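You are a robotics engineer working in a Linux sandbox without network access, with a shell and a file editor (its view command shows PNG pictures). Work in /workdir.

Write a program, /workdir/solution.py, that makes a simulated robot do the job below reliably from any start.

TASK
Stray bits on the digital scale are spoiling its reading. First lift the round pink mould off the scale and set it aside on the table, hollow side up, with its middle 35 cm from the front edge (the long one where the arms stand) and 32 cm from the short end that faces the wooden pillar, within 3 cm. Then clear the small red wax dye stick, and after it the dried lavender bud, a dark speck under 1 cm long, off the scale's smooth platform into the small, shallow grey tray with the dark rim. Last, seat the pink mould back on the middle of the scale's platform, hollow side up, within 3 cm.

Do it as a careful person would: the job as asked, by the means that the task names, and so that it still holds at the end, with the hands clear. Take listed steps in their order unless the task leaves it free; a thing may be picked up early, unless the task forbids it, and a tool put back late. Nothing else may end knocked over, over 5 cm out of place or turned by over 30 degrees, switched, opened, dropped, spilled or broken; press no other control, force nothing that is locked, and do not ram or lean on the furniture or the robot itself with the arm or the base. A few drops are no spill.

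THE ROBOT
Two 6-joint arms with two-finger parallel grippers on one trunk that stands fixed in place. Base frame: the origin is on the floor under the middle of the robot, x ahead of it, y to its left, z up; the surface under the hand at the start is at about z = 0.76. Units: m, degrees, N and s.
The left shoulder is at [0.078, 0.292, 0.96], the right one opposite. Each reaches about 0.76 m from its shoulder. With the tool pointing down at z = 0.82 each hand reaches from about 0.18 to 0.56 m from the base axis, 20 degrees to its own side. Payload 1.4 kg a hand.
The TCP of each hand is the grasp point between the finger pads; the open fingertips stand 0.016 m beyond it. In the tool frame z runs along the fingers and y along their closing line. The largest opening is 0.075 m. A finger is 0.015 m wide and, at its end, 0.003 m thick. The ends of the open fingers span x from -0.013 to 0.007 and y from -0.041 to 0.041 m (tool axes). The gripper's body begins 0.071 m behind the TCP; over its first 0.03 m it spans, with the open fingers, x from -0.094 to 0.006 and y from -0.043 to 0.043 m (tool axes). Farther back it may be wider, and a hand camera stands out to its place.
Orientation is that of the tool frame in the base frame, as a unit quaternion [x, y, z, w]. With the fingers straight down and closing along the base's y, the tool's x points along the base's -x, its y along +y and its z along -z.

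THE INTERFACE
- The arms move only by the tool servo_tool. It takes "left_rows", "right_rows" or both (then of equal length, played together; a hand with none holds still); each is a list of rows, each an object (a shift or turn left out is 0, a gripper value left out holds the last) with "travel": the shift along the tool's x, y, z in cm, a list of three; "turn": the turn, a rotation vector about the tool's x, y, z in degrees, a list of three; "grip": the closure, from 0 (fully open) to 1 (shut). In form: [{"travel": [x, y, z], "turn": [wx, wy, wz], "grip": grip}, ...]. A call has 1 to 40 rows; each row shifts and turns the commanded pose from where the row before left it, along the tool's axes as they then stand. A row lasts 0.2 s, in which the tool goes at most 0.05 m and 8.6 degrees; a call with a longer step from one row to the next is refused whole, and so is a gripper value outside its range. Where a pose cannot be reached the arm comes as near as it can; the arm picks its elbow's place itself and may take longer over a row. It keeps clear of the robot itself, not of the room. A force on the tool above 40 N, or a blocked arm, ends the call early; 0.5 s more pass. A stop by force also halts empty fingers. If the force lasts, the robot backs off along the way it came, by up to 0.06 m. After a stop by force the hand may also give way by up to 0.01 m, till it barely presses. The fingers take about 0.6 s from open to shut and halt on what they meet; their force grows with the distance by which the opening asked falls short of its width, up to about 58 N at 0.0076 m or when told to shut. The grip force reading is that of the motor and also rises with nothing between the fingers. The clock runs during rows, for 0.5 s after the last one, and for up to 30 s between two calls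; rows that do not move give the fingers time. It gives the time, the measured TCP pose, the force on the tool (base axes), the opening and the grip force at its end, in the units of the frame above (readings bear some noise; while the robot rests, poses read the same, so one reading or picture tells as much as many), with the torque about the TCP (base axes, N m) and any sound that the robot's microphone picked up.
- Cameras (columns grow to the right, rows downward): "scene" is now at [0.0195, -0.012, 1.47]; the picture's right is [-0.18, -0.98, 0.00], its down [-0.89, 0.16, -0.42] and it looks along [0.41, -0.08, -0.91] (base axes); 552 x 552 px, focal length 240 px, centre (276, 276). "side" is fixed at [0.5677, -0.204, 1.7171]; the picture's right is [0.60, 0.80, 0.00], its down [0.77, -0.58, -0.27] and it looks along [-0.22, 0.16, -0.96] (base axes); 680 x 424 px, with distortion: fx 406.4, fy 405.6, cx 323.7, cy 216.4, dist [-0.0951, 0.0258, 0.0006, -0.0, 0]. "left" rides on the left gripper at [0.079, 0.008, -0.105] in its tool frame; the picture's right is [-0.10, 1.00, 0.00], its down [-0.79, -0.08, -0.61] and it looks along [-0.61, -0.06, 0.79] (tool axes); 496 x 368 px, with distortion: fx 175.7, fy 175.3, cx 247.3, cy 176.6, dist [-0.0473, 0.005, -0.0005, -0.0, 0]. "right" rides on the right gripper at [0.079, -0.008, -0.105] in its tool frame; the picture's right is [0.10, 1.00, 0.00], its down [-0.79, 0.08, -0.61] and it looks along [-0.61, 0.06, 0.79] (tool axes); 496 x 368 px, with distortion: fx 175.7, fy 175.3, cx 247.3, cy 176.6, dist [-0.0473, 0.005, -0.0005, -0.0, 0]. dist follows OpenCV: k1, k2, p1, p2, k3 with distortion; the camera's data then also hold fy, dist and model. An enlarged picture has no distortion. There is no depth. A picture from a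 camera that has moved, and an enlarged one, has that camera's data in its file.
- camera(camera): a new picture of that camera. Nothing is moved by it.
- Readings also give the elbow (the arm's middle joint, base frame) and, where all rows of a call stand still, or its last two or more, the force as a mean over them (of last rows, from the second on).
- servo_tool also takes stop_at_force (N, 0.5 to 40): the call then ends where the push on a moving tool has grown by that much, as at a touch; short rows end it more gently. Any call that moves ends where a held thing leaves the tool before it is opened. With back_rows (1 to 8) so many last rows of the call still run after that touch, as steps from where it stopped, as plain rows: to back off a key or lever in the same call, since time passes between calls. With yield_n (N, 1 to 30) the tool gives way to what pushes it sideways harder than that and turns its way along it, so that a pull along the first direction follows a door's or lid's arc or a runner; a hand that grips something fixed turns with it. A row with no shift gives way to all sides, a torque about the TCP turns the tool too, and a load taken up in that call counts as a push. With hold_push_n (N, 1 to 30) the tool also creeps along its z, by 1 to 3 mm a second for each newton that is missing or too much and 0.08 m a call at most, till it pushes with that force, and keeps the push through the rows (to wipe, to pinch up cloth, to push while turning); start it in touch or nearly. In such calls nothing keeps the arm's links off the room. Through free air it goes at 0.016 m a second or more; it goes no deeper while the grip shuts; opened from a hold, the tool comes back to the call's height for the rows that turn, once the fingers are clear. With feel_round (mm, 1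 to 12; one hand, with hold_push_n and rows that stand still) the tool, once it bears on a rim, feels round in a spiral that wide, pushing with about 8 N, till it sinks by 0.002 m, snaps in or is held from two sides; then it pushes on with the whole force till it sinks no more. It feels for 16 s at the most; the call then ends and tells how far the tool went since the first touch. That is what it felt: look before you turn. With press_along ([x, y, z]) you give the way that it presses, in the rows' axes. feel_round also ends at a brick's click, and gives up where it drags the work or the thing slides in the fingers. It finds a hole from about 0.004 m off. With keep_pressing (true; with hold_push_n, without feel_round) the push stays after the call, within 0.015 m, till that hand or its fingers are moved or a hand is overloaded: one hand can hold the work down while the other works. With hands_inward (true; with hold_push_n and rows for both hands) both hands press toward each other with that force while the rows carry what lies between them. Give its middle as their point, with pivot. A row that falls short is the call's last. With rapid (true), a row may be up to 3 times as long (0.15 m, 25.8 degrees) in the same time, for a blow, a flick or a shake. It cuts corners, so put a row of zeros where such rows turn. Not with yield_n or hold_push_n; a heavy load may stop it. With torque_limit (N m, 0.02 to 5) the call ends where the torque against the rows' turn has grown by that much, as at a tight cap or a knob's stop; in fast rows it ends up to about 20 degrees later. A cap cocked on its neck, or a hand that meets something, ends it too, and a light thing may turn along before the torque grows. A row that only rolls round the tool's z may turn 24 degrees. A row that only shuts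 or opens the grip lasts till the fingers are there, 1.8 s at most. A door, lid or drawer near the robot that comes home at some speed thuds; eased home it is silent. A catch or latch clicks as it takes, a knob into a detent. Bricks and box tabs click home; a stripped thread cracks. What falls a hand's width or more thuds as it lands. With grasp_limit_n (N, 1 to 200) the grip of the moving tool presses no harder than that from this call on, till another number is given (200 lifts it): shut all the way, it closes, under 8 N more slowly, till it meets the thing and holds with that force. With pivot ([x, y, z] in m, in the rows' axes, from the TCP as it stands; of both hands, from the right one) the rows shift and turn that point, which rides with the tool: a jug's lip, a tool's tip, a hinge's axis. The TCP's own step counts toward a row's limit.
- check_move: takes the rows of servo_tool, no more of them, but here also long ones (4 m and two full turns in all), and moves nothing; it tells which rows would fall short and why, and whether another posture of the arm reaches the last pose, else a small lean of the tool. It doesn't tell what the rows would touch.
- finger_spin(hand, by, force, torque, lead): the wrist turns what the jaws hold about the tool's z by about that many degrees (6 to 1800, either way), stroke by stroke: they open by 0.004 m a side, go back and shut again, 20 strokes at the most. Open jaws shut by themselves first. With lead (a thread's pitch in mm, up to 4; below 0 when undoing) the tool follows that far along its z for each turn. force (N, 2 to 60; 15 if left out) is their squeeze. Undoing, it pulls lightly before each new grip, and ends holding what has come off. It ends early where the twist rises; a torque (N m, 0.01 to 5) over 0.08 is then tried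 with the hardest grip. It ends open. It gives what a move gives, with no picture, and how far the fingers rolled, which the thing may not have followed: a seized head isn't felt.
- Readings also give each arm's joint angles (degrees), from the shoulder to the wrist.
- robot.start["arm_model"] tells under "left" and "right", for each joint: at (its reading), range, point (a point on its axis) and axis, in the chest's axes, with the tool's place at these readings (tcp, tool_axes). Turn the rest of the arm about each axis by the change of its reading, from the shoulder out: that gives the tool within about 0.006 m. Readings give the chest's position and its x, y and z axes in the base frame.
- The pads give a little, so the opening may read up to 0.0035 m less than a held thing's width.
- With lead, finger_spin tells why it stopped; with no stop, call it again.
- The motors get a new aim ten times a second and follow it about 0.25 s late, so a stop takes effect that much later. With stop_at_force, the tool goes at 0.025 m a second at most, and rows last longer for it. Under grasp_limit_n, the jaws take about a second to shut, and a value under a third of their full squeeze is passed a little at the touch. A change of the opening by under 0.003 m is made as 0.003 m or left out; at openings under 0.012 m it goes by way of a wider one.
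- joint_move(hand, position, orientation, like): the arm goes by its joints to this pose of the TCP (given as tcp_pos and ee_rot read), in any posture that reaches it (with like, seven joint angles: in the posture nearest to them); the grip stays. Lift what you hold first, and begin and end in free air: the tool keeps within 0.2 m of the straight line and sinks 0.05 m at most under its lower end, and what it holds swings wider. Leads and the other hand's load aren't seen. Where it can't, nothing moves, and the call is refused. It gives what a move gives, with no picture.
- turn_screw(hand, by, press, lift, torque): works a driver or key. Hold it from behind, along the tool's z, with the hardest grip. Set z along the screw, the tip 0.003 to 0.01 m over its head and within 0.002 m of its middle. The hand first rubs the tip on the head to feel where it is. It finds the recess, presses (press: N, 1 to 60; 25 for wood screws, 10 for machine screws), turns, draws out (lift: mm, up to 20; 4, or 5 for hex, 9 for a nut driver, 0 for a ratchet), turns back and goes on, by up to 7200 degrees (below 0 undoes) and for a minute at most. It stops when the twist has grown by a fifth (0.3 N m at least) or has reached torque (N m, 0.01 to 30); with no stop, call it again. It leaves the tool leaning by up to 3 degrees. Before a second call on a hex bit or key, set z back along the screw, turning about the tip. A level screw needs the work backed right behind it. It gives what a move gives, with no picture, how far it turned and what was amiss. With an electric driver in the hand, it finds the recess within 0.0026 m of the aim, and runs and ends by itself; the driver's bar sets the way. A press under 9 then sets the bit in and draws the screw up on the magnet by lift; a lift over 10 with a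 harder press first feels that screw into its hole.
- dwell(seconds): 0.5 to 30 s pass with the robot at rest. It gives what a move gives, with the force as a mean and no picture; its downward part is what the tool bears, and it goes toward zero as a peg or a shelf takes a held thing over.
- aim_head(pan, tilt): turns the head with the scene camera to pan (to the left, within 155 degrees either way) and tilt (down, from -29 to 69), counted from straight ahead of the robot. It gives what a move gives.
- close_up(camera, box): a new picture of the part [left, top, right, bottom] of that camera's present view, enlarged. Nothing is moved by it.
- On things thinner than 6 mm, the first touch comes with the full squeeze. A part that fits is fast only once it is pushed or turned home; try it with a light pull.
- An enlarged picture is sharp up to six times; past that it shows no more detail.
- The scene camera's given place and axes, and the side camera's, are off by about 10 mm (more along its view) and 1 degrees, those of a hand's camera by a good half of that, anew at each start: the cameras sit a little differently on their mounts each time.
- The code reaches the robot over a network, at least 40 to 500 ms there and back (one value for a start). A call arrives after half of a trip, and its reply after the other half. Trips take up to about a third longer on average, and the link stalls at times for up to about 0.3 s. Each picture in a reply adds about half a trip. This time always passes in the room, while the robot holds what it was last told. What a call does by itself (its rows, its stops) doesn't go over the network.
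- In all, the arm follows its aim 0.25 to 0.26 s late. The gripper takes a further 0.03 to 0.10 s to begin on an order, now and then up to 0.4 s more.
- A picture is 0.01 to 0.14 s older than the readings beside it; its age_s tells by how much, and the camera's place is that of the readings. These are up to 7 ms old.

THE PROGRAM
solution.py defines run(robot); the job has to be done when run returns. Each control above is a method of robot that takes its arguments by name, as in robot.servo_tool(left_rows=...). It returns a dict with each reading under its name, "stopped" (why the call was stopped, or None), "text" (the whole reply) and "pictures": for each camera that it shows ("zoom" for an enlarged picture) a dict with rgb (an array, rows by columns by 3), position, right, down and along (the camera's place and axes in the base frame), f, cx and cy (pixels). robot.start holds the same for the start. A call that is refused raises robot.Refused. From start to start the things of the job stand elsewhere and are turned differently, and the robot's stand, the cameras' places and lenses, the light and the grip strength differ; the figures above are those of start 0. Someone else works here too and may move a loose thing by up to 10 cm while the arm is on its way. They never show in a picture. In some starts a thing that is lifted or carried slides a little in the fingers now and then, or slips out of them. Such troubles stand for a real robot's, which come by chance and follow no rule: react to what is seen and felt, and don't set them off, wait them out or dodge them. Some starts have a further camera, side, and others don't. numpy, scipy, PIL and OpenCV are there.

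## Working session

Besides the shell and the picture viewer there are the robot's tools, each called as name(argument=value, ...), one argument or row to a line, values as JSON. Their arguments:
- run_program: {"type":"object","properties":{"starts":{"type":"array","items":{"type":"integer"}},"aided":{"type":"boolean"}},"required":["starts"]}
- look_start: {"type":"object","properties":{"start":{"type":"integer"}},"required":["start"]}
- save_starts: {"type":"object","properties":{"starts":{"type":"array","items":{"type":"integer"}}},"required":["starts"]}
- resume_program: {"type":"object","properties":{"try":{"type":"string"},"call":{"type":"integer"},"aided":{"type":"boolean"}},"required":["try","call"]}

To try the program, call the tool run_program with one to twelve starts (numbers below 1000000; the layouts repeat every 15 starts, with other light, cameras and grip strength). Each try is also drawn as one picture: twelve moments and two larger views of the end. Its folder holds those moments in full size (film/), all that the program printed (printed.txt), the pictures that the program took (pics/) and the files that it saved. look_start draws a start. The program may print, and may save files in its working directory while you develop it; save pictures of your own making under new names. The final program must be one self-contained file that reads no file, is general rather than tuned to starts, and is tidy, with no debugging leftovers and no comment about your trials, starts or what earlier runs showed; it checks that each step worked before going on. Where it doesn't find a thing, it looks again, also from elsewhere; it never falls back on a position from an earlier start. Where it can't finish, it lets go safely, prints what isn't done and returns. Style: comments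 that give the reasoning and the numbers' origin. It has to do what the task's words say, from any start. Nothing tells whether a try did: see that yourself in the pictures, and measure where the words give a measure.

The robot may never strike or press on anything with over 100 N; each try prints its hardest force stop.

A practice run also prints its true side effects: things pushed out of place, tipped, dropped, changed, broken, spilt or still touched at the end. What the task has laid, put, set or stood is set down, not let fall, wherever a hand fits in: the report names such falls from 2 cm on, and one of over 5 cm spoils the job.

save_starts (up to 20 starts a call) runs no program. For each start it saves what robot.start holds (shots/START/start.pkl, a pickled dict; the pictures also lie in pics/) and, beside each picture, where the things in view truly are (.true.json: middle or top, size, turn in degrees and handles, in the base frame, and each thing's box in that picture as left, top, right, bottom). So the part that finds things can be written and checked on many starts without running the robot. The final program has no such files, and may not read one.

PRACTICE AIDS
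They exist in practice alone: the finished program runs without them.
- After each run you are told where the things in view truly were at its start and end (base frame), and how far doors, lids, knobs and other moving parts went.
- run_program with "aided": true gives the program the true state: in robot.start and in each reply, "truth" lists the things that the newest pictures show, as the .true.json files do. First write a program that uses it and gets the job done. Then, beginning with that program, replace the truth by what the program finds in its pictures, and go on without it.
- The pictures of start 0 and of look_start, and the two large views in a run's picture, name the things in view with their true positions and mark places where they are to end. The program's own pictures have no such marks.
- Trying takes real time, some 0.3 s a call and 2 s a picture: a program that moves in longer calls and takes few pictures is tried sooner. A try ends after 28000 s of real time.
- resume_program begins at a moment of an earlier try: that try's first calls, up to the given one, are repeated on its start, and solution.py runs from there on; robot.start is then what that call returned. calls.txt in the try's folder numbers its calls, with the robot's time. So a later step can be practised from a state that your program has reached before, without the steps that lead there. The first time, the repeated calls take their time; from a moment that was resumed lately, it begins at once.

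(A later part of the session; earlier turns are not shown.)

```bash
cd /workdir && cat src/a_base.py src/b_see.py
```

```text
"""Clear a digital scale: mould aside, wax stick and lavender bud into the tray, mould back.

The scale is the measuring standard. Its edges, fitted in a picture, give that camera's true
pose, which corrects the scene camera and calibrates the right arm, whose readings are several
millimetres and degrees off. Each thing is found again with the hand camera just before it is
touched, heights are felt, and after each step a new look at the table decides what comes next.

Lengths are in metres and headings in degrees. Sizes of things are measured from pictures.
"""
from dataclasses import dataclass, replace
from itertools import chain, islice, product

import cv2
import numpy as np
from scipy import ndimage
from scipy.optimize import least_squares
from scipy.sparse.csgraph import dijkstra
from scipy.spatial.transform import Rotation

# From the task.
TABLE = 0.76
FROM_FRONT, FROM_END = 0.35, 0.32
FULL_GAP = 0.075

# The things: length, width and height.
SCALE_HEIGHT = 0.041
PLATFORM = TABLE + SCALE_HEIGHT
PLATFORM_HALF = np.array([0.0717, 0.095])
PANEL_LENGTH = 0.037                        # the sloping part with the buttons, at the scale's -y end
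MOULD = np.array([0.073, 0.073, 0.022])
STICK = np.array([0.060, 0.020, 0.013])
BUD = np.array([0.009, 0.0035, 0.003])
TRAY = np.array([0.098, 0.066, 0.012])
TRAY_INSIDE = np.array([0.088, 0.056])
TRAY_FLOOR = TABLE + 0.003
LEVELS = (PLATFORM, TRAY_FLOOR, TABLE)      # where things can lie

# The point that all moves refer to, in the tool frame: midway between the fingertips' corners on
# the camera's side. The hand camera sees these corners, and they are lowest when the tool leans.
TIP = np.array([0.006, 0.0, 0.016])
UP = np.array([0.0, 0.0, 1.0])


class Trouble(Exception):
    """A step did not work out; a new look decides how to go on."""


# ---------------------------------------------------------------------------- geometry

def spin(vector):
    """The rotation matrix of a rotation vector in radians."""
    return cv2.Rodrigues(np.array(vector, float))[0]


def spin_of(matrix):
    return Rotation.from_matrix(matrix).as_rotvec()


def about_z(degrees):
    return spin(np.radians(degrees) * UP)


def facing(yaw, tilt):
    """Tool axes with the camera behind the fingers, as seen along the heading yaw, the jaws
    closing level across that heading, and the fingers leaning forward by tilt."""
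    return about_z(yaw) @ spin([0, -np.radians(tilt), 0]) @ np.diag([-1.0, 1.0, -1.0])


def heading(vector):
    return np.degrees(np.arctan2(vector[1], vector[0]))


def yaw_of(axes):
    return heading(np.cross(axes[:, 1], UP))


def tilt_of(axes):
    return np.degrees(np.arcsin(-axes[2, 0]))


def wrapped(degrees):
    return (degrees + 180) % 360 - 180


def at_height(point, z):
    return np.array([point[0], point[1], z])


def apart(a, b):
    """Distance as seen from above."""
    return float(np.hypot(a[0] - b[0], a[1] - b[1]))


def enclosing_box(points):
    """The middle, length, width and heading of the least rectangle round points, seen from above."""
    centre, (length, width), yaw = cv2.minAreaRect(points[:, :2].astype(np.float32))
    return (centre, length, width, yaw) if length >= width else (centre, width, length, yaw + 90)


def rounded_shape(size):
    """Points whose convex hull is the mould or the stick. Their edges are rounded by 3 to 4 mm,
    and the mould is 3 mm narrower at its foot."""
    arc = np.radians([0, 30, 60, 90])
    if size is MOULD:
        rings = [(radius - edge * (1 - np.cos(a)), z + way * edge * (np.sin(a) - 1)) for a in arc
                 for radius, z, way, edge in ((0.0366, MOULD[2], 1, 0.003), (0.0351, 0, -1, 0.004))]
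        return np.array([[radius * np.cos(a), radius * np.sin(a), z] for radius, z in rings
                         for a in np.radians(np.arange(0, 360, 5))])
    edge = 0.0041
    corner = size / 2 - edge + edge * np.array(
        [[np.cos(a) * np.cos(b), np.sin(a) * np.cos(b), np.sin(b)] for a in arc for b in arc])
    return np.vstack([corner * signs for signs in product((-1, 1), repeat=3)]) + UP * size[2] / 2


@dataclass
class Thing:
    """The middle of a thing's underside, its heading and its size. One that has fallen askew
    is then tipped about its middle, by slope degrees, down toward the heading downhill."""
    foot: np.ndarray
    yaw: float
    size: np.ndarray
    slope: float = 0.0
    downhill: float = 0.0

    def world(self, local):
        half = UP * self.size[2] / 2
        tipping = spin(about_z(self.downhill)[:, 1] * np.radians(self.slope))
        return self.foot + half + (np.asarray(local) - half) @ (tipping @ about_z(self.yaw)).T

    def local(self, points):
        return (np.asarray(points) - self.foot) @ about_z(self.yaw)

    def outside(self, points):
        """How far points lie outside its outline as seen from above; negative inside."""
        local = self.local(points)[..., :2]
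        if self.size is MOULD:
            return np.linalg.norm(local, axis=-1) - MOULD[0] / 2
        over = np.abs(local) - self.size[:2] / 2
        return np.linalg.norm(np.maximum(over, 0), axis=-1) + np.minimum(over.max(axis=-1), 0)

    @property
    def top(self):
        return self.foot[2] + self.size[2] + self.overhang

    @property
    def bottom(self):
        return self.foot[2] - self.overhang

    @property
    def overhang(self):
        """How much farther it reaches up and down than it would if it lay level."""
        if not self.slope:
            return 0.0
        return self.foot[2] - self.world(rounded_shape(self.size))[:, 2].min()


class Scale(Thing):
    """The whole scale, panel included. The panel lies toward its own -y."""

    def __init__(self, middle, yaw):
        self.middle = at_height(middle, PLATFORM)
        foot = self.middle + about_z(yaw) @ [0, -PANEL_LENGTH / 2, -SCALE_HEIGHT]
        super().__init__(foot, yaw, np.r_[2 * PLATFORM_HALF + [0, PANEL_LENGTH], SCALE_HEIGHT])
        half = np.array([0, PLATFORM_HALF[1], 0])
        self.panel = Thing(self.world(-half), yaw, self.size - 2 * half)

    def off_platform(self, points):
        """How far points lie beyond the platform's nearest edge; negative on it."""
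        local = (np.asarray(points) - self.middle) @ about_z(self.yaw)
        return (np.abs(local[..., :2]) - PLATFORM_HALF).max(axis=-1)


class View:
    """An undistorted picture, with its camera's pose corrected by world = turn @ given + shift."""

    def __init__(self, picture, turn=np.eye(3), shift=np.zeros(3)):
        self.rgb = cv2.GaussianBlur(picture["rgb"].astype(np.float32), (0, 0), 0.7)
        self.position = turn @ picture["position"] + shift
        self.axes = turn @ np.array([picture["right"], picture["down"], picture["along"]]).T
        self.f = picture["f"]
        self.centre = np.array([picture["cx"], picture["cy"]]) - 0.5   # OpenCV counts pixel middles
        self.size = np.array(self.rgb.shape[1::-1])

    def project(self, points):
        seen = (np.asarray(points) - self.position) @ self.axes
        return self.centre + self.f * seen[..., :2] / np.maximum(seen[..., 2:], 1e-3)

    def ray(self, pixels):
        flat = (np.asarray(pixels) - self.centre) / self.f
        return flat @ self.axes[:, :2].T + self.axes[:, 2]

    def hit(self, pixels, z):
        """Where the pixels' rays meet the level plane at height z."""
        ray = self.ray(pixels)
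        return self.position + ray * (z - self.position[2]) / np.minimum(ray[..., 2:], -1e-3)

    def pixels_per_metre(self, point):
        return self.f / max((point - self.position) @ self.axes[:, 2], 0.02)

    def shows(self, pixels, margin=3):
        return np.all((pixels > margin) & (pixels < self.size - 1 - margin), axis=-1)

    def colours(self, pixels):
        pixels = pixels.astype(np.float32)
        return cv2.remap(self.rgb, pixels[..., 0], pixels[..., 1], cv2.INTER_LINEAR,
                         borderMode=cv2.BORDER_REPLICATE)

    def plan(self, middle, reach, step):
        """The level plane through middle, redrawn as seen from above: its points, their
        colours, and which of them the picture shows. Rows go along y and columns along x."""
        steps = np.arange(-reach, reach + step / 2, step)
        points = middle + np.dstack([*np.meshgrid(steps, steps), np.zeros((len(steps),) * 2)])
        pixels = self.project(points)
        return points, self.colours(pixels), self.shows(pixels)


class Camera:
    """Gives pictures in which the table is a light grey of about 200, whatever the exposure and
    the colour cast. Both are judged from the view at the start: most of it is grey, and level is
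    the brightness that three quarters of it stay under if the exposure is right."""

    def __init__(self, robot, name, level):
        self.robot, self.name = robot, name
        self.refresh()
        rgb = self.whole["rgb"].reshape(-1, 3)
        # In sRGB, a gain of light is a factor on the values plus 14.
        logs = np.log(rgb + 14.0)
        grey, unclipped = logs.mean(axis=1), rgb.max(axis=1) < 250
        cast = np.median((logs - grey[:, None])[unclipped], axis=0)
        self.gain = (level + 14) / np.exp(np.percentile(grey, 75) + cast)
        log('gain', name, self.gain * 100) #DBG

    def refresh(self):
        self.whole = self.robot.camera(camera=self.name)["pictures"][self.name]

    def develop(self, rgb):
        """Where red alone runs into its limit, the thing is redder than it shows."""
        rgb = rgb.astype(np.float32)
        red, green = rgb[..., 0], rgb[..., 1]
        red += np.maximum(red - green, 0) * np.clip((red - 220) / 20, 0, 1)
        return np.maximum((rgb + 14) * self.gain - 14, 0)

    def enlarge(self, pixels):
        """A close-up that holds the pixels, in the picture's own shape and at most sixfold."""
        size = np.array(self.whole["rgb"].shape[1::-1])
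        low, high = np.clip([pixels.min(axis=0), pixels.max(axis=0)], 0, size)
        span = size * np.clip(np.max((high - low) / size), 1 / 6, 1)
        corner = np.clip((low + high - span) / 2, 0, size - span)
        box = np.r_[corner, corner + span].astype(int).tolist()
        picture = self.robot.close_up(camera=self.name, box=box)["pictures"]["zoom"]
        return {**picture, "rgb": self.develop(picture["rgb"])}

# ---------------------------------------------------------------------------- seeing the scale

def scale_edges():
    """Points on the scale's clear edges, from the platform's middle, with each edge's direction
    (counter-clockwise from above) and kind: 1 round the light display, -1 round the dark field
    that holds it, 0 round the platform. The figures are millimetres; the panel slopes by 40 deg."""
    def panel(across, down):
        return np.array([across, -114.2 - down * 0.766, -17.0 - down * 0.643])

    def ring(corners, counts, trim, kind):
        for a, b, count in zip(corners, corners[1:] + corners[:1], counts):
            inward = (b - a) * trim / np.linalg.norm(b - a)
            yield a + inward, b - inward, count, kind

    x, y = 1000 * PLATFORM_HALF
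    display = [panel(-32.35, 8.75), panel(8.2, 8.75), panel(8.2, -8.75), panel(-32.35, -8.75)]
    platform = [np.array([i * x, j * y, 0]) for i, j in ((-1, -1), (1, -1), (1, 1), (-1, 1))]
    lines = [*ring(display, (8, 4, 8, 4), 3, 1), *ring(platform, (20, 28, 20, 28), 5, 0),
             (panel(-56, 15.9), panel(26, 15.9), 14, -1), (panel(26, -15.9), panel(-56, -15.9), 14, -1),
             (panel(-66.1, -7), panel(-66.1, 7), 5, -1), (panel(41.6, 2), panel(41.6, -2), 3, -1)]
    points = np.vstack([np.linspace(a, b, count) for a, b, count, _ in lines]) / 1000
    along = np.vstack([[(b - a) / np.linalg.norm(b - a)] * count for a, b, count, _ in lines])
    return points, along, np.hstack([[kind] * count for _, _, count, kind in lines])


EDGE_POINTS, EDGE_ALONG, EDGE_KIND = scale_edges()
DISPLAY = EDGE_POINTS[EDGE_KIND == 1]


def find_displays(view):
    """Outlines of light, convex holes in dark patches; the greenest, likeliest display first."""
    grey = view.rgb.mean(axis=2)
    found = []
    for share in (0.5, 0.62):
        dark = (grey < share * np.percentile(grey, 80)).astype(np.uint8)
        outlines, family = cv2.findContours(dark, cv2.RETR_CCOMP, cv2.CHAIN_APPROX_NONE)
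        for outline, links in zip(outlines, [] if family is None else family[0]):
            area = cv2.contourArea(outline)
            if links[3] >= 0 and area > max(40, 0.85 * cv2.contourArea(cv2.convexHull(outline))):
                inside = cv2.drawContours(np.zeros_like(dark), [outline], 0, 1, -1) > 0
                red, green, blue = np.log(np.median(view.rgb[inside], axis=0) + 8)
                found.append((green - (red + blue) / 2, outline[:, 0].astype(float)))
    return [outline for _, outline in sorted(found, key=lambda item: -item[0])]


def match_edges(view, points, along, kind, reach):
    """Search across each expected edge, reach pixels either way, for the real one."""
    pixels = view.project(points)
    tangent = view.project(points + 0.001 * along) - pixels
    tangent /= np.linalg.norm(tangent, axis=1, keepdims=True) + 1e-9
    normal = tangent @ [[0, 1], [-1, 0]]
    steps = np.arange(-reach - 2, reach + 2.01, 0.5)
    line = pixels[:, None] + steps[:, None] * normal[:, None]
    colours = sum(view.colours(line + side * tangent[:, None]) for side in (-1.5, 0, 1.5)) / 3
    grey, logs = colours.mean(axis=2), np.log(colours + 8)
    green = logs[..., 1] - (logs[..., 0] + logs[..., 2]) / 2
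    fall = (grey[:, :-4] - grey[:, 4:]) / (np.median(grey, axis=1, keepdims=True) + 8)
    # The platform may be as bright as the table, but it is greener. Black fingers and red
    # things in front of it make edges that are not its own.
    foreign = ((ndimage.minimum_filter1d(grey, 13) < 62)
               | (ndimage.maximum_filter1d(logs[..., 0] - logs[..., 1], 13) > 0.12))[:, 2:-2]
    rim = np.hypot(fall, 4 * np.maximum(green[:, :-4] - green[:, 4:], 0)) * ~foreign
    strength, steps = np.where(kind[:, None] == 0, rim, kind[:, None] * fall), steps[2:-2]
    best = np.argmax(strength * np.exp(-0.5 * (steps / reach) ** 2), axis=1).clip(1, len(steps) - 2)
    a, b, c = (strength[np.arange(len(best)), best + i] for i in (-1, 0, 1))
    offset = steps[best] + 0.5 * np.clip(0.5 * (a - c) / np.minimum(a - 2 * b + c, -1e-6), -1, 1)
    good = (b > np.where(kind == 0, 0.05, 0.2)) & (a > 0) & (c > 0) & (np.abs(offset) < reach)
    return pixels + offset[:, None] * normal, normal, good & view.shows(pixels)


@dataclass
class ScaleFit:
    """Where the scale appears to be, how many edge points agree, and the covariance of its
    shift and turn about the pivot that the fit was given."""
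    middle: np.ndarray
    axes: np.ndarray
    support: int
    covariance: np.ndarray


def fit_scale(view, scale, display, pivot, doubt):
    """Fit the scale's edges in six degrees of freedom, beginning with its display on the given
    outline. doubt is how far the camera's axes may be off, in degrees."""
    axes = about_z(scale.yaw)
    points = scale.middle + EDGE_POINTS @ axes.T
    anchor = points[EDGE_KIND == 1].mean(axis=0)
    depth = (anchor - view.position) @ view.axes[:, 2]
    first = view.position + depth * view.ray(display.mean(axis=0)) - anchor
    prior = np.r_[[0.03] * 3, np.radians([doubt] * 3)]

    def moved(x, these):
        return pivot + x[:3] + (these - pivot) @ spin(x[3:]).T

    # The panel's edges are unmistakable and come first; then the search narrows on all edges.
    x = np.r_[first, np.zeros(3)]
    for number, reach in enumerate((0.005, 0.003, 0.008, 0.005, 0.003, 0.0015, 0.0015)):
        use = (EDGE_KIND != 0) | (number >= 2)
        reach = max(2.5, reach * view.f / np.linalg.norm(scale.middle - view.position))
        pixels, normal, good = match_edges(view, moved(x, points[use]),
                                           EDGE_ALONG[use] @ (spin(x[3:]) @ axes).T, EDGE_KIND[use], reach)

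        def misfit(x):
            across = np.sum((view.project(moved(x, points[use])) - pixels) * normal, axis=1)
            return np.r_[across[good], 0.5 * x / prior]

        result = least_squares(misfit, x, loss="cauchy", f_scale=max(0.5, reach / 5), x_scale=prior)
        x = result.x
    # Neighbouring edge points err alike, so each counts as good to 1.5 pixels only.
    covariance = 1.5 ** 2 * np.linalg.inv(result.jac.T @ result.jac + np.diag(prior ** -2.0))
    support = int(np.sum(np.abs(result.fun[:-6]) < 0.8))
    return ScaleFit(moved(x, scale.middle), spin(x[3:]) @ axes, support, covariance)


def best_fit(fits):
    """The fit with the most support, if at least half of the 156 edge points agree."""
    best = None
    for fit in fits:
        if best is None or fit.support > best.support:
            best = fit
        if best.support > 110:
            break
    return best if best and best.support >= 78 else None


def refit_scale(view, scale, pivot, doubt):
    """Fit a scale whose place is roughly known."""
    expected = view.project(scale.middle + DISPLAY @ about_z(scale.yaw).T)
    area = cv2.contourArea(cv2.convexHull(expected.astype(np.float32)))
    displays = [outline for outline in find_displays(view)
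                if 0.5 * area < cv2.contourArea(outline.astype(np.float32)) < 2 * area]
    return best_fit(fit_scale(view, scale, outline, pivot, doubt) for outline in displays[:6])


def search_scale(view):
    """Find the scale anywhere: try each outline of the display's size, both ways round."""
    def fits():
        middle = DISPLAY.mean(axis=0)
        for outline in find_displays(view):
            centre, length, width, yaw = enclosing_box(view.hit(outline, PLATFORM + middle[2]))
            if 0.032 < length < 0.055 and 0.006 < width < 0.026:    # 41 by 18 mm, and it slopes
                for yaw in (yaw, yaw + 180):
                    guess = Scale(np.r_[centre, 0] - about_z(yaw) @ middle, wrapped(yaw))
                    yield fit_scale(view, guess, outline, guess.middle, 3)
    return best_fit(fits())


# ---------------------------------------------------------------------------- seeing red things

def redness(colours):
    """About 0.4 on the mould and the stick and about 0 on the table, whatever the light."""
    red, green = colours[..., 0], colours[..., 1]
    return (red - green) / (red + green + 20)


def is_red(colours):
    """Both have more blue than green in them, unlike the orange things on the table."""
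    return (redness(colours) > 0.22) & (colours[..., 2] > colours[..., 1] - 20)


def red_outline(view, mask, scale):
    """The mask's outline to a fraction of a pixel, where it is the thing's own: not where a
    dark finger, another red thing, the platform's edge or the picture's border cuts it."""
    outlines = cv2.findContours(mask.astype(np.uint8), cv2.RETR_EXTERNAL, cv2.CHAIN_APPROX_NONE)[0]
    outline = max(outlines, key=len)[:, 0].astype(float)
    normal = (np.roll(outline, -3, axis=0) - np.roll(outline, 3, axis=0)) @ [[0, 1], [-1, 0]]
    normal /= np.linalg.norm(normal, axis=1, keepdims=True) + 1e-9
    normal *= np.sign(np.sum(normal * (outline - outline.mean(axis=0))))
    every = max(1, len(outline) // 150)
    outline, normal = outline[::every], normal[::every]
    colours = view.colours(outline[:, None] + np.arange(-4, 4.1, 0.5)[:, None] * normal[:, None])
    excess = colours[..., 0] - colours[..., 1]
    share = np.clip((excess - excess[:, -1:]) / (excess[:, :1] - excess[:, -1:] + 1e-6), 0, 1)
    offset = 0.5 * share[:, 1:].sum(axis=1) - 3.25    # half a pixel outward: the rim is shaded
    own = (colours[:, -1].mean(axis=1) > 60) & (excess[:, 0] > 2 * np.abs(excess[:, -1]))
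    beyond = scale.off_platform(view.hit(outline, PLATFORM))
    if beyond.min() > -0.01:
        own &= beyond > 0.01
    return (outline + offset[:, None] * normal)[own & view.shows(outline, 5)]


def beyond_hull(points, pixels):
    """How far the pixels lie outside the points' convex hull; negative inside."""
    hull = points[cv2.convexHull(points.astype(np.float32), returnPoints=False)[:, 0]]
    side = np.roll(hull, -1, axis=0) - hull
    length = np.linalg.norm(side, axis=1)
    real = length > 1e-3
    normal = side[real] @ [[0, -1], [1, 0]] / length[real, None]
    return np.max(pixels @ normal.T - np.sum(normal * hull[real], axis=1), axis=1)


def fit_outline(view, outline, guess):
    """Move and turn a thing until its silhouette fits the outline; a level guess stays level. Its
    height is free, so its apparent size tells its distance. Returns the thing and the misfit in
    metres that 70 % of the outline stay within."""
    shape = rounded_shape(guess.size)
    zoom = view.pixels_per_metre(guess.foot)

    def thing(x):
        fall = about_z(guess.downhill)[:2, 0] * guess.slope + (x[4:] if guess.slope else 0)
        return Thing(guess.foot + x[:3] / 1000, guess.yaw + x[3], guess.size, np.hypot(*fall), heading(fall))

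    def misfit(x):
        return np.r_[beyond_hull(view.project(thing(x).world(shape)), outline), x[2] / 30, x[3:] / 100]

    x = np.zeros(6 if guess.slope else 4)
    for tolerance in (0.003 * zoom, 0.7):
        result = least_squares(misfit, x, loss="cauchy", f_scale=tolerance, max_nfev=25, ftol=1e-3)
        x = result.x
    return thing(x), np.percentile(np.abs(result.fun[:len(outline)]), 70) / zoom


def silhouette(view, thing):
    hull = cv2.convexHull(view.project(thing.world(rounded_shape(thing.size))).astype(np.float32))
    return cv2.fillConvexPoly(np.zeros(view.rgb.shape[:2], np.uint8), np.int32(hull.round()), 1) > 0


def red_patches(view, without=None):
    """Masks of the red patches, the largest first, leaving out a known thing's silhouette."""
    red = ndimage.binary_fill_holes(is_red(view.rgb))
    if without is not None:
        margin = int(2 + 0.002 * view.pixels_per_metre(without.foot))
        red &= ~ndimage.binary_dilation(silhouette(view, without), iterations=margin)
    labels, count = ndimage.label(ndimage.binary_opening(red, iterations=2))
    areas = np.bincount(labels.ravel())
    return [labels == i for i in sorted(range(1, count + 1), key=lambda i: -areas[i])[:6] if areas[i] > 100]


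def off_level(thing, scale):
    """How far its apparent size puts it above or below anything that it could lie on there."""
    levels = LEVELS if scale.off_platform(thing.foot) < 0.03 else (TRAY_FLOOR, TABLE)
    return min(abs(thing.bottom - level) for level in levels)


def explains(view, thing, mask, scale):
    """Whether most of the thing is red in the picture, where no finger hides it, and its size
    fits its distance to a tenth; the camera's own height may be 15 mm off."""
    inside = silhouette(view, thing) & (view.rgb.max(axis=2) > 75)
    return (inside.sum() > 100 and (inside & mask).sum() > 0.6 * inside.sum()
            and off_level(thing, scale) < 0.015 + 0.1 * np.linalg.norm(thing.foot - view.position))


def hollow_shade(view, mould):
    """The brightness just inside the edge of the mould's hollow as a share of that just outside:
    about 0.6 if the hollow is there, and 1 on the flat underside. A face that is turned away
    tells nothing and gets a value in between."""
    face = mould.world(UP * MOULD[2])
    if (face - mould.world(0 * UP)) @ (view.position - face) < 0:
        return 0.85
    ring = np.array([[np.cos(a), np.sin(a), 0] for a in np.radians(np.arange(0, 360, 10))])
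    radii = np.array([0.016, 0.0175, 0.019, 0.0225, 0.024, 0.0255])
    colours = view.colours(view.project(mould.world(UP * MOULD[2] + radii[:, None, None] * ring)))
    return colours[:3].mean() / colours[3:].mean()


def doubt_of(thing, misfit, scale):
    """For comparing fits: 1 mm of misfit weighs as much as 3 cm in height. Near things that fit
    come to 0.5 mm at most. A lean fits any outline better, so it costs 0.4 mm, or its own
    misfit once more if the outline is poorer than that."""
    return misfit + 0.03 * off_level(thing, scale) + max(0.0004, misfit) * (thing.slope > 0)


def likeliest(found, near):
    """Of pairs of doubt and thing, the best thing; half a metre of way counts as 1 mm of doubt."""
    return min(found, key=lambda item: item[0] + 0.002 * apart(item[1].foot, near))[1] if found else None


def find_mould(view, near, scale, stick=None):
    """The mould as it appears, level or leaning on something, within 0.5 m of near."""
    found = []
    for mask in red_patches(view, stick):
        depth = ndimage.distance_transform_edt(mask)
        middle = view.hit(np.argwhere(depth > 0.9 * depth.max()).mean(axis=0)[::-1], near[2] + MOULD[2] / 2)
        zoom = view.pixels_per_metre(middle)
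        if apart(middle, near) > 0.5 or depth.max() < MOULD[0] / 4 * zoom:
            continue
        # The stick may touch it in the picture, so only the outline of the wide part counts.
        wide, outline = 0.7 * depth.max(), red_outline(view, mask, scale)
        away = ndimage.map_coordinates(ndimage.distance_transform_edt(depth < wide), outline.T[::-1], order=0)
        outline = outline[away < wide + 0.002 * zoom + 1]
        if len(outline) < 40:
            continue
        foot = at_height(middle, near[2])
        fits = [fit_outline(view, outline, Thing(foot, 0, MOULD))]
        # If it does not fit level, it may lean. Two leans share one outline; the height of its
        # lowest point and the place of the hollow tell them apart.
        if doubt_of(*fits[0], scale) > 0.0006:
            fits += [fit_outline(view, outline, Thing(foot, 0, MOULD, 55, way)) for way in (0, 90, 180, 270)]
        for mould, misfit in fits:
            log('mouldfit', mould.foot * 1000, 'slope %.0f mis %.2f off %.1f shade %.2f' % (mould.slope, misfit * 1000, off_level(mould, scale) * 1000, hollow_shade(view, mould)), explains(view, mould, mask, scale)) if 'mouldfit' in LOG else 0 #DBG
            leans = 6 < mould.slope < 100
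            close = misfit < 0.001 * (1 + np.linalg.norm(foot - view.position))    # pixels grow with distance
            if (leans or not mould.slope) and close and explains(view, mould, mask, scale):
                doubt = doubt_of(mould, misfit, scale) + 0.002 * hollow_shade(view, mould)
                found.append((doubt, replace(mould, yaw=mould.downhill)))
    return likeliest(found, near)


def find_stick(view, near, scale, mould):
    """The stick as it appears, flat, on edge or leaning on the scale, within 0.5 m of near."""
    found = []
    for mask in red_patches(view, mould):
        pixels = np.argwhere(mask)[:, ::-1]
        centre, length, width, yaw = enclosing_box(view.hit(pixels, near[2] + STICK[2] / 2))
        outline = red_outline(view, mask, scale)
        if apart(centre, near) > 0.5 or len(outline) < 30 or not (0.02 < length < 0.11 and width < 0.06):
            continue
        # On edge and nearer, it has much the same outline as flat, so the height decides.
        foot = at_height(centre, near[2])
        fits = [fit_outline(view, outline, Thing(foot, yaw, size)) for size in (STICK, STICK[[0, 2, 1]])]
        # One that slipped at the platform's edge may lean on that, with its lower end outward.
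        # Seen end on, it looks like the red button halfway down the panel.
        button = scale.panel.outside(view.hit(pixels.mean(axis=0), PLATFORM - 0.017)) < 0
        if scale.outside(foot) < 0.06 and not button and min(doubt_of(*fit, scale) for fit in fits) > 0.0005:
            outward = max(scale.yaw + np.arange(0, 360, 90),
                          key=lambda way: scale.off_platform(foot + 0.05 * about_z(way)[:, 0]))
            stick, misfit = fit_outline(view, outline, Thing(foot, outward, STICK, 50, outward))
            askew = abs(wrapped(stick.downhill - outward))
            if 20 < stick.slope < 100 and askew < 50 and 0 < scale.outside(stick.foot) < 0.04:
                fits.append((stick, misfit))
        for stick, misfit in fits:
            log('stickfit', stick.foot * 1000, 'yaw %.0f down %.0f slope %.0f mis %.2f off %.1f' % (stick.yaw, stick.downhill, stick.slope, misfit * 1000, off_level(stick, scale) * 1000), explains(view, stick, mask, scale)) if 'stickfit' in LOG else 0 #DBG
            if misfit < 0.0015 and explains(view, stick, mask, scale):
                found.append((doubt_of(stick, misfit, scale) + 0.0002 * (stick.size is not STICK), stick))
    return likeliest(found, near)
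```

```bash
cd /workdir && cat src/c_see2.py src/d_arm.py
```

```text
# ---------------------------------------------------------------------------- seeing the rest

def open_ground(view, points, scale):
    """Which of the points are in the picture and not behind the scale, a red thing or a broad
    black one, which is the robot."""
    width = max(3, int(0.004 * view.pixels_per_metre(points.reshape(-1, 3).mean(axis=0))))
    black = cv2.morphologyEx(np.uint8(view.rgb.mean(axis=2) < 50), cv2.MORPH_OPEN, np.ones((width, width)))
    covered = cv2.dilate(black | (redness(view.rgb) > 0.15), np.ones((5, 5)))
    pixels = view.project(points)
    column, row = np.moveaxis(np.clip(pixels, 0, view.size - 1).astype(int), -1, 0)
    sight = view.position - points
    behind = points + sight * (PLATFORM - points[..., 2:]) / sight[..., 2:]
    return (view.shows(pixels) & (covered[row, column] == 0)
            & (scale.outside(points) > 0.003) & (scale.off_platform(behind) > 0))


def tray_guesses(view, near, reach, scale):
    """Places and headings at which all four sides of a tray-sized rectangle are darker than
    what lies just outside them, the best first."""
    step = 0.002
    points, colours, _ = view.plan(at_height(near, TABLE + TRAY[2]), 1.2 * reach + 0.075, step)
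    light = np.log(ndimage.minimum_filter(colours.mean(axis=2), 2) + 8)
    light[~open_ground(view, points, scale)] = np.nan
    centre = (len(light) - 1) / 2
    half = np.round(TRAY[:2] / 2 / step).astype(int)
    guesses = []
    for yaw in range(-90, 90, 5):
        turning = cv2.getRotationMatrix2D((centre, centre), yaw, 1)
        turned = cv2.warpAffine(light, turning, light.shape, borderValue=np.nan)
        sides = []
        for axis, own, other in ((1, *half), (0, *half[::-1])):
            for way in (-1, 1):
                rim, table = (np.roll(turned, -way * (own + out), axis) for out in (-2, 6))
                # A hidden stretch counts a little, so that fingers may cover part of the tray.
                contrast = np.nan_to_num(np.clip(table - rim, -0.1, 0.3), nan=0.06)
                sides.append(ndimage.uniform_filter1d(contrast, 2 * other - 6, 1 - axis))
        score = np.mean(sides, axis=0) + np.min(sides, axis=0)
        row, column = np.unravel_index(np.argmax(score), score.shape)
        x, y = cv2.invertAffineTransform(turning) @ [column, row, 1]
        foot = at_height(points[0, 0] + [x * step, y * step, 0], TABLE)
        guesses.append((score[row, column], Thing(foot, yaw, TRAY)))
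    return [tray for score, tray in sorted(guesses, key=lambda item: -item[0])[:10] if score > 0.18]


def fit_tray(view, tray, scale):
    """Fit the tray's outer edge, where the picture gets brighter outward. Returns the length of
    edge that agrees and the tray; that length is 0 if much of the edge in view does not."""
    outward = np.array([[1.0, 0, 0], [-1, 0, 0], [0, 1, 0], [0, -1, 0]])
    counts = (17, 17, 27, 27)                                       # a point every 3 mm
    straight = TRAY / 2 - 0.008                                     # its corners are round
    spots = np.vstack([way * TRAY / 2 + np.outer(np.linspace(-1, 1, count), np.cross(way, UP) * straight)
                       for way, count in zip(outward, counts)])
    outward = np.repeat(outward, counts, axis=0)
    growth = 0.0                                                    # glare takes up to 4 mm off each side
    for reach in (0.010, 0.006, 0.004):
        points, normal = tray.world(spots), outward @ about_z(tray.yaw).T
        # On the sides turned away from the camera the outline is the rim, elsewhere the foot
        # with 2 mm of shadow.
        far = np.sum(normal * (points - view.position), axis=1, keepdims=True) > 0
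        points += np.where(far, UP * TRAY[2], 0.002 * normal)
        steps = np.arange(-reach - 0.0015, reach + 0.0016, 0.0005)
        points = points[:, None] + steps[:, None] * normal[:, None]
        light = np.log(view.colours(view.project(points)).mean(axis=2) + 8)
        # Of two rises, wall to rim and rim to table, the one that ends at the table's brightness.
        rise = (light[:, 6:] - light[:, :-6]) * (light[:, 6:] > light.max(axis=1, keepdims=True) - 0.15)
        seen = open_ground(view, points, scale).all(axis=1)
        good = seen & (rise.max(axis=1) > 0.07)
        if good.sum() < 20:
            return 0, tray
        offset = steps[3:-3][rise.argmax(axis=1)][good]
        effect = np.c_[outward[:, :2], np.cross(spots, outward)[:, 2], np.ones(len(spots))][good]
        result = least_squares(lambda x: np.r_[effect @ x - offset, x * [0.1, 0.1, 0.01, 1]],
                               [0, 0, 0, growth], loss="cauchy", f_scale=reach / 4,
                               x_scale=[0.01, 0.01, 0.1, 0.01])
        growth = result.x[3]
        tray = Thing(tray.world([*result.x[:2], 0]), tray.yaw + np.degrees(result.x[2]), TRAY)
    log('trayfit', seen.sum(), good.sum(), [np.median(result.fun[:len(offset)][(outward[good] @ w) > 0.5]) * 1000 for w in ([1, 0, 0], [-1, 0, 0], [0, 1, 0], [0, -1, 0])] * np.ones(4), result.x * 1000) if 'trayfit' in LOG else 0 #DBG
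    agree = (np.abs(result.fun[:-4]) < 0.0025) & (-0.005 < growth < 0.0015)
    both_ways = min(np.sum(agree & (outward[good, axis] != 0)) for axis in (0, 1)) >= 6
    return 0.003 * agree.sum() * (both_ways and agree.sum() > 0.6 * seen.sum()), tray


def plain_floor(view, tray, scale):
    """Whether its floor is plain. Shadows and sheen make its brightness vary by about a tenth,
    and the things in a box by three times as much."""
    points = tray.world(np.mgrid[-0.036:0.037:0.004, -0.02:0.021:0.004, :1].T[0])
    light = np.log(view.colours(view.project(points)).mean(axis=2) + 8)[open_ground(view, points, scale)]
    log('floor', len(light) and np.median(np.abs(light - np.median(light))), tray.foot * 1000) if 'floor' in LOG else 0 #DBG
    return len(light) > 20 and np.median(np.abs(light - np.median(light))) < 0.18


def find_tray(view, near, reach, scale, known):
    """It takes 12 cm of the tray's edge to find it anew, and 8 cm to confirm a known place."""
    fits = [fit_tray(view, guess, scale) for guess in tray_guesses(view, near, reach, scale)]
    fits = [(length, tray) for length, tray in fits if length and plain_floor(view, tray, scale)]
    if known is not None:
        length, tray = fit_tray(view, known, scale)
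        fits.append((length + 0.04, tray))
    length, tray = max(fits, key=lambda fit: fit[0], default=(0, None))
    return tray if length > 0.12 else None


def find_specks(view, middle, reach):
    """Dark specks of the bud's size that lie at the height of middle, the darkest first. The bud
    is under half as bright as its ground; print and smudges are lighter or thinner."""
    step = 0.0005
    points, colours, shown = view.plan(middle + UP * BUD[2] / 2, reach, step)
    grey = cv2.GaussianBlur(colours.mean(axis=2), (0, 0), 1.0) + 1
    ground = cv2.morphologyEx(grey, cv2.MORPH_CLOSE, np.ones((21, 21), np.uint8))
    darkness = np.where(shown, grey / ground, 1)
    labels, _ = ndimage.label(darkness < 0.66)
    found = []
    for number, box in enumerate(ndimage.find_objects(labels), 1):
        box = tuple(slice(max(0, side.start - 14), side.stop + 14) for side in box)
        core = labels[box] == number
        if not 12 <= core.sum() <= 600:
            continue
        darkest = np.unravel_index(np.argmin(np.where(core, darkness[box], 1)), core.shape)
        parts, _ = ndimage.label(grey[box] < (grey[box][darkest] + ground[box][darkest]) / 2)
        speck = parts == parts[darkest]
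        around = ndimage.binary_dilation(speck, iterations=5)
        spots = points[box][speck]
        spread, axes = np.linalg.eigh(np.cov(spots[:, :2].T))
        width, length = 4 * np.sqrt(np.abs(spread))                 # the axes of an even ellipse
        # A fingertip or a wall's shadow runs on to the border of the patch; the bud ends.
        alone = not (speck[[0, -1]].any() or speck[:, [0, -1]].any()) and shown[box][around].all()
        # With its shadow and the blur it looks up to twice its size.
        sized = 0.005 < length < 0.017 and 0.002 < width < 0.009
        if alone and sized and np.mean(is_red(colours[box][around])) < 0.3:
            foot = at_height(spots.mean(axis=0), middle[2])
            found.append((darkness[box][darkest], Thing(foot, heading(axes[:, 1]), BUD)))
    return [speck for dark, speck in sorted(found, key=lambda item: item[0]) if dark < 0.6]


@dataclass
class TableEdge:
    """How much of an edge a picture shows clearly, its outward normal, and a point on it."""
    length: float = 0.0
    normal: np.ndarray = None
    point: np.ndarray = None


def find_table_edge(view, start, outward, turns, things):
    """The table's edge beyond start, toward the heading outward give or take one of turns: the
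    line along which the beige floor begins. The bluish table must come close to that line, but
    its last 4 cm may be in the robot's shadow."""
    step, lag = 0.002, 2
    out, side = np.meshgrid(np.arange(0, 0.62, step), np.arange(-0.4, 0.4, 0.004), indexing="ij")
    best = TableEdge()
    for turn in turns:
        axes = about_z(outward + turn)
        points = at_height(start, TABLE) + np.dstack([out, side, 0 * out]) @ axes.T
        pixels = view.project(points)
        colours = view.colours(pixels)
        usable = view.shows(pixels) & (redness(colours) < 0.15)
        for thing in things:
            usable &= thing.outside(points) > 0.01 + thing.size[2]
        grey, blue = colours.mean(axis=2), np.log((colours[..., 2] + 8) / (colours[..., 0] + 8))
        lit = usable & (grey > 75)
        if lit.sum() < 200:
            continue
        beige = np.percentile(blue[lit], 80) - blue
        bright = grey / np.median(grey[lit])
        floor = np.clip((beige - 0.03) / 0.06, 0, 1) * np.clip((bright - 0.45) / 0.25, 0, 1)
        table_before = ndimage.maximum_filter1d(lit & (beige < 0.04), 21, axis=0, origin=10)
        onset = (floor[2 * lag:] - floor[:-2 * lag]) * usable[2 * lag:] * (usable & table_before)[:-2 * lag]
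        score = ndimage.uniform_filter1d(0.004 * onset.sum(axis=1), 3)
        if score.max() > best.length:
            best = TableEdge(score.max(), axes[:, 0], start + axes[:, 0] * step * (score.argmax() + lag))
    log('edge', round(best.length * 1000), best.length and (heading(best.normal), (best.point - start) * 1000)) #DBG
    return best


def find_fingertips(view, tcp, axes, gap, darkness):
    """The pixels of the open fingers' two tip corners. The fingers are taken to be what has less
    than the share darkness of the brightness of the table, which fills most of the picture."""
    grey = view.rgb.mean(axis=2)
    labels, _ = ndimage.label(grey < darkness * np.median(grey))
    dark = np.argwhere(labels)[:, ::-1]
    tips = []
    for side in (-1, 1):
        tip = tcp + axes @ (TIP + [0, side * (gap / 2 + 0.0015), 0])
        expected = view.project(tip)
        across = view.project(tip + 0.001 * axes[:, 1]) - expected
        millimetre = np.linalg.norm(across)
        across /= millimetre
        outward = np.array([across[1], -across[0]])
        root = view.project(tcp + axes @ [0.004, side * (gap / 2 + 0.008), -0.012])
        near = dark[np.abs(dark[:, 0] - expected[0]) < 18 * millimetre]
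        if not len(near):
            return None
        owners = labels[near[:, 1], near[:, 0]]
        finger = near[owners == owners[np.argmin(np.linalg.norm(near - root, axis=1))]]
        black = np.percentile(grey[finger[:, 1], finger[:, 0]], 25)
        # Finer: the farthest reach of what is darker than midway between finger and table.
        fine = finger[np.argmax(finger @ outward)] + np.dstack(np.meshgrid(*[np.arange(-12, 12.1, 0.25)] * 2))
        patch = view.colours(fine).mean(axis=2)
        parts, _ = ndimage.label(patch < (np.median(patch[:24]) + black) / 2)
        if not parts[48, 48] or np.any(parts[0] == parts[48, 48]):  # it does not end here
            return None
        inside = fine[parts == parts[48, 48]]
        height = inside @ outward
        last = inside[height > height.max() - millimetre]
        tips.append(across * np.mean(last @ across) + outward * height.max())
    return np.array(tips)


# ---------------------------------------------------------------------------- the arm

class Linkage:
    """The right arm's six joints, in degrees, as robot.start describes them."""

    def __init__(self, start):
        model = start["arm_model"]["right"]
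        chest, axes = np.array(start["chest position"]), np.array(start["chest axes"])
        self.live = [i for i, (low, high) in enumerate(model["range"]) if high > low]
        self.home = np.array(model["at"])[self.live]
        self.axis = np.array(model["axis"])[self.live] @ axes
        self.point = np.array(model["point"])[self.live] @ axes + chest
        self.tool = (np.array(model["tool_axes"]) @ axes).T
        self.tip = np.array(model["tcp"]) @ axes + chest + self.tool @ TIP
        # Room for corrections at each joint's ends, and more where the elbow gets straight.
        self.low, self.high = (np.array(model["range"])[self.live] + [5, -5]).T
        self.low[2] = 36

    def place(self, joints):
        """The tip, the tool's axes, and their shift and turn for a radian of each joint."""
        turn, shift, hinges = np.eye(3), np.zeros(3), []
        for axis, point, angle in zip(self.axis, self.point, np.radians(joints - self.home)):
            axis, point = turn @ axis, turn @ point + shift
            step = spin(axis * angle)
            turn, shift = step @ turn, point + step @ (shift - point)
            hinges.append((axis, point))
        tip = turn @ self.tip + shift
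        axis, point = np.array(hinges).transpose(1, 0, 2)
        return tip, turn @ self.tool, np.vstack([np.cross(axis, tip - point).T, axis.T])

    def solve(self, tip, axes):
        """The joints for a pose, elbow up, or None if it is out of comfortable reach."""
        swing = heading(tip - self.point[0])
        joints = np.array([swing, 40, 70, 60, 90, wrapped(swing - yaw_of(axes))])
        at_ends = 0
        for _ in range(25):
            here, now, rates = self.place(joints)
            miss = np.r_[tip - here, spin_of(axes @ now.T)]
            if np.abs(miss).max() < 2e-4:
                return joints
            step = np.degrees(np.linalg.solve(rates.T @ rates + 1e-6 * np.eye(6), rates.T @ miss))
            wanted = joints + step * min(1, 25 / np.abs(step).max())
            joints = np.clip(wanted, self.low, self.high)
            at_ends += np.any(joints != wanted)
            if at_ends > 3:
                break
        return None


class Calibration:
    """How far the true tip and tool axes lie from the read ones, as a shift and a turn that
    depend on the posture: a Gaussian process over all that has been measured so far.

    Nearly all of the error acts like fixed offsets of the joints (up to a few degrees, most in
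    the wrist) and of the arm's foot. A small rest changes smoothly with the posture."""

    SPREAD = np.r_[np.radians([1.5, 1.5, 1.5, 3, 3, 3]), [0.012] * 3, np.radians([0.7] * 3)]
    REST = np.r_[[0.002] * 3, np.radians([0.5] * 3)]
    REST_RANGE = 30.0                                               # degrees of joint travel

    def __init__(self, linkage):
        self.linkage, self.measured, self.weights = linkage, [], None

    def causes(self, joints):
        _, axes, rates = self.linkage.place(joints)
        none = np.zeros((3, 3))
        return np.hstack([rates, np.block([[np.eye(3), none], [none, axes]])]) * self.SPREAD

    def covariances(self, joints):
        causes = self.causes(joints)
        return np.hstack([
            (causes @ others.T + np.diag(self.REST ** 2)
             * np.exp(-0.5 * np.sum((joints - posture) ** 2) / self.REST_RANGE ** 2)) @ rows.T
            for posture, others, rows, _ in self.measured])

    def add(self, joints, rows, error):
        """Note that rows @ (true error - error) has been measured as zero with unit variance."""
        self.measured.append((joints, self.causes(joints), rows, rows @ error))
        gram = np.vstack([rows @ self.covariances(posture) for posture, _, rows, _ in self.measured])
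        values = np.hstack([values for *_, values in self.measured])
        self.weights = np.linalg.solve(gram + np.eye(len(gram)), values)

    def error(self, joints):
        return self.covariances(joints) @ self.weights if self.measured else np.zeros(6)


def rows_between(start, end, pace):
    """servo_tool rows along a straight line, at most pace and 6 degrees each."""
    (tip, axes), (to, final) = start, end
    turn = spin_of(axes.T @ final)
    count = int(np.ceil(max(np.linalg.norm(to - tip) / pace, np.degrees(np.linalg.norm(turn)) / 6, 1)))
    rows = []
    for _ in range(count):
        following = axes @ spin(turn / count)
        travel = axes.T @ ((to - tip) / count - (following - axes) @ TIP)
        rows.append({"travel": (100 * travel).tolist(), "turn": np.degrees(turn / count).tolist()})
        axes = following
    return rows


def read_pose(reply, side):
    axes = Rotation.from_quat(reply[side + "_ee_rot"]).as_matrix()
    return np.array(reply[side + "_tcp_pos"]) + axes @ TIP, axes


def cube(middle, reach):
    """The corners of a level square, at the height of middle and 3 cm above it."""
    return middle + np.array([[x, y, z] for x in (-reach, reach) for y in (-reach, reach) for z in (0, 0.03)])


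class Hand:
    """The right hand. tip and axes are where it truly is, as far as the calibration knows.

    Joint friction leaves it some 3 mm to the side of its aim and up to 10 mm above or below,
    so fine moves are made as nudges from the present aim, by what the readings still lack."""

    def __init__(self, robot):
        self.robot = robot
        self.linkage = Linkage(robot.start)
        self.calibration = Calibration(self.linkage)
        self.take(robot.start)
        self.aim = self.read
        self.camera = Camera(robot, "right", 201)
        # The camera in the tool's axes, counted from the tip.
        self.lens = View(self.camera.whole, self.read[1].T, -self.read[1].T @ self.read[0])
        self.distortion = self.camera.whole.get("dist", [0, 0])[:2]
        self.lens_offset = np.zeros(3)

    def take(self, reply):
        self.read = read_pose(reply, "right")
        self.joints = np.array(reply["right_joint angles"])[self.linkage.live]
        self.gap, self.force = reply["right_finger_gap"], reply["right_finger_force"]
        self.reply = reply #DBG
        self.update()

    def update(self):
        self.error = self.calibration.error(self.joints)
        self.tip, self.axes = self.read[0] + self.error[:3], spin(self.error[3:]) @ self.read[1]

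    def learn(self, shift, turn, rows):
        """Take a measurement: the hand is really shifted and turned by so much from where it
        was thought to be. rows weigh the six components by their certainty."""
        error = np.r_[self.error[:3] + shift, spin_of(spin(turn) @ spin(self.error[3:]))]
        self.calibration.add(self.joints, rows, error)
        self.update()
        log('  learn', shift * 1000, np.degrees(turn), '-> error', self.error[:3] * 1000, np.degrees(self.error[3:])) #DBG

    def learn_height(self, rise, doubt):
        self.learn(UP * rise, np.zeros(3), np.array([[0, 0, 1 / doubt, 0, 0, 0]]))

    def as_read(self, tip, axes):
        """What the readings will be with the hand truly at this pose, and the joints there."""
        error, joints = self.error, None
        for _ in range(2):
            joints = self.linkage.solve(tip - error[:3], spin(-error[3:]) @ axes)
            if joints is not None:
                error = self.calibration.error(joints)
        return (tip - error[:3], spin(-error[3:]) @ axes), joints

    def reaches(self, tip, axes):
        return self.as_read(tip, axes)[1] is not None

    def cramp(self, tip, axes):
        """How far forward a pose must shift to clear the robot. The limits are check_move's: the
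        hand is kept 8 cm from the shoulder's axis, and ahead of x = 0.17 below z = 0.86."""
        x, y, z = (tip + hand_shape(FULL_GAP) @ axes.T).T
        ahead, beside = self.linkage.point[0, :2]
        least = np.maximum(ahead + np.sqrt(np.maximum(0, 0.08 ** 2 - (y - beside) ** 2)), 0.17 * (z < 0.86))
        return max(0, np.max(least - x))

    def play(self, rows, **options):
        for first in range(0, len(rows), 40):
            reply = self.robot.servo_tool(right_rows=rows[first:first + 40], **options)
            self.take(reply)
            logmove(self, len(rows)) #DBG
            if reply["stopped"]:
                self.aim = self.read                                # the other rows were not played
                raise Trouble(f"a move ended early: {reply['stopped']}")
        if "out of reach" in reply["text"]:
            self.aim = self.read                                    # the robot goes on from where it got to

    def go(self, poses, pace):
        """Move along straight lines through true poses."""
        rows = []
        for pose in poses:
            following = self.as_read(*pose)[0]
            rows += rows_between(self.aim, following, pace)
            self.aim = following
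        self.play(rows + [{}])

    def nudge(self, shift, turn=(0, 0, 0)):
        start, self.aim = self.aim, (self.aim[0] + shift, spin(turn) @ self.aim[1])
        self.play(rows_between(start, self.aim, 0.01))

    def creep(self, tip, axes, within):
        """Get to a pose in short steps, to within so much forward, sideways and in height. A
        step that friction swallows is made longer the next time."""
        frame = about_z(yaw_of(axes))
        gain = np.ones(3)
        for _ in range(20):
            miss, turn = (tip - self.tip) @ frame, spin_of(axes @ self.axes.T)
            off = np.abs(miss) > within
            if not off.any():
                return
            before = self.tip
            step = np.clip(miss * np.where(off, gain, 0.3), -0.006, 0.006)
            self.nudge(frame @ step, 0.3 * turn * (np.linalg.norm(turn) > 0.02))
            gain = np.where(off & ((self.tip - before) @ frame * step < 0.2 * step ** 2), 1.5, 0.9)
        if np.any(np.abs((tip - self.tip) @ frame) > 2 * np.array(within)):
            raise Trouble("the hand does not get into place")

    def lift(self, height):
        """Rise straight up until the tip is at the given height."""
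        for _ in range(6):
            if self.tip[2] > height - 0.004:
                return
            self.nudge(UP * (height - self.tip[2] + 0.003))

    def lower(self, tip, axes, beyond=0.0, lean=0.0):
        """Come down on the point in ever shorter steps, steering sideways by the readings. With
        beyond, go on past it by that much at most until something bears the hand, which then
        stops following; of the aim that it lacks, lean is kept. Returns whether it is borne.

        The joints give 0.3 N for a millimetre of lag, so such a touch presses with 2 or 3 N."""
        held_up = 0.0
        for _ in range(50):
            miss, height = tip - self.tip, self.tip[2]
            if miss[2] > beyond - 0.001:
                return False
            step = np.clip(-0.5 * miss[2], 0.003, 0.015)
            steer = 0.0 if held_up else 0.6
            self.nudge(steer * miss * [1, 1, 0] - UP * step, 0.5 * steer * spin_of(axes @ self.axes.T))
            sunk = height - self.tip[2]
            held_up = held_up + step - sunk if sunk < 0.35 * step else 0.0
            # Friction alone can hold the hand up for 20 mm of aim after it has last risen, so
            # a touch well above the expected height takes more proof.
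            if held_up > (0.007 if self.tip[2] < tip[2] + 0.007 else 0.028):
                self.nudge(UP * (held_up - lean))
                return True
        raise Trouble("the hand does not come down")

    def set_gap(self, gap):
        self.play([{"grip": float(np.clip(1 - gap / FULL_GAP, 0, 1))}])

    def squeeze(self, force):
        self.play([{"grip": 1.0}], grasp_limit_n=force)

    def picture(self, points=None):
        """A close-up from the hand camera, of the points or of its whole view."""
        pixels = np.array([[0, 0], self.lens.size])
        if points is not None:
            ideal = self.lens.project((points - self.tip) @ self.axes - self.lens_offset)
            flat = ((ideal - self.lens.centre) / self.lens.f).clip(-2, 2)
            square = np.sum(flat ** 2, axis=1, keepdims=True)
            bent = flat * (1 + self.distortion[0] * square + self.distortion[1] * square ** 2)
            pixels = self.lens.centre + self.lens.f * bent
        return self.camera.enlarge(pixels)

    def view(self, picture):
        turn = spin(self.error[3:])
        return View(picture, turn, self.tip + self.axes @ self.lens_offset - turn @ self.read[0])

    def find_own_tips(self):
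        """Shift the camera so that it sees the open fingertips where they are. The two corners
        are 3.4 mm farther apart than the opening, which tells their distance from it."""
        view = self.view(self.picture(self.tip + np.array(
            [[x, y, 0] for x in (-0.035, 0.035) for y in (-0.062, 0.062)]) @ self.axes.T))
        # The fingers' faces are up to a third as bright as the table, depending on the light.
        for darkness in (0.45, 0.33, 0.22):
            pixels = find_fingertips(view, self.tip - self.axes @ TIP, self.axes, self.gap, darkness)
            if pixels is None:
                continue
            rays = view.ray(pixels) @ self.axes
            pair, span = np.c_[-rays[0], rays[1]], np.array([0, self.gap + 0.0034, 0])
            depths = np.linalg.lstsq(pair, span, rcond=None)[0]
            offset = (self.tip - view.position) @ self.axes - depths @ rays / 2
            log('tips', offset * 1000, (pair @ depths - span) * 1000, darkness) #DBG
            if np.linalg.norm(pair @ depths - span) < 0.002 and np.linalg.norm(offset) < 0.025:
                self.lens_offset = self.lens_offset + offset
                return True
        return False

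    def learn_from_scale(self, picture, scale):
        fit = refit_scale(self.view(picture), scale, self.tip, 8)
        log('scale fit', fit and fit.support, fit and np.sqrt(np.diag(fit.covariance)) * ([1000] * 3 + [57.3] * 3)) #DBG
        if fit is None:
            return False
        turn = about_z(scale.yaw) @ fit.axes.T
        shift = scale.middle + turn @ (self.tip - fit.middle) - self.tip
        # Once there is a measurement, 25 mm or 5 degrees more can only come from a wrong fit.
        wild = np.linalg.norm(shift) > 0.025 or np.degrees(np.linalg.norm(spin_of(turn))) > 5
        if wild and self.calibration.measured:
            return False
        play = np.diag(np.r_[[0.001] * 3, np.radians([0.25] * 3)] ** 2)   # backlash that is not read
        self.learn(shift, spin_of(turn), np.linalg.inv(np.linalg.cholesky(fit.covariance + play)))
        return True


def hand_shape(gap):
    """Points on the fingers, the gripper's body and its camera, in tool axes from the tip. The
    fingers widen forward and thicken outward from their ends; the rest is as the task gives it."""
    points = [[x, side * (gap / 2 + out), -back] for side in (-1, 1)
              for back, thick in ((0, 0.003), (0.008, 0.005), (0.016, 0.008), (0.035, 0.016), (0.06, 0.028))
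              for out in (0, thick) for x in np.linspace(0, -0.011 - 0.9 * back, 3)]
    points += [[x, y, -0.087] for x in (0, -0.05, -0.1) for y in (-0.045, 0, 0.045)]
    camera = np.array([0.079, -0.008, -0.105]) - TIP
    return np.vstack([points, camera + list(product((-0.02, 0.02), repeat=3))])


def clearance(tip, axes, gap, things):
    """The least room between the hand at this pose and the things."""
    points = tip + hand_shape(gap) @ axes.T
    room = [0.05]
    for thing in things:
        beside = thing.outside(points)
        if thing.size is TRAY:                                      # only its rim is in the way
            beside = np.maximum(beside, -beside - (TRAY[0] - TRAY_INSIDE[0]) / 2)
        room.append(np.maximum(beside, points[:, 2] - thing.top).min())
    return min(room)
```

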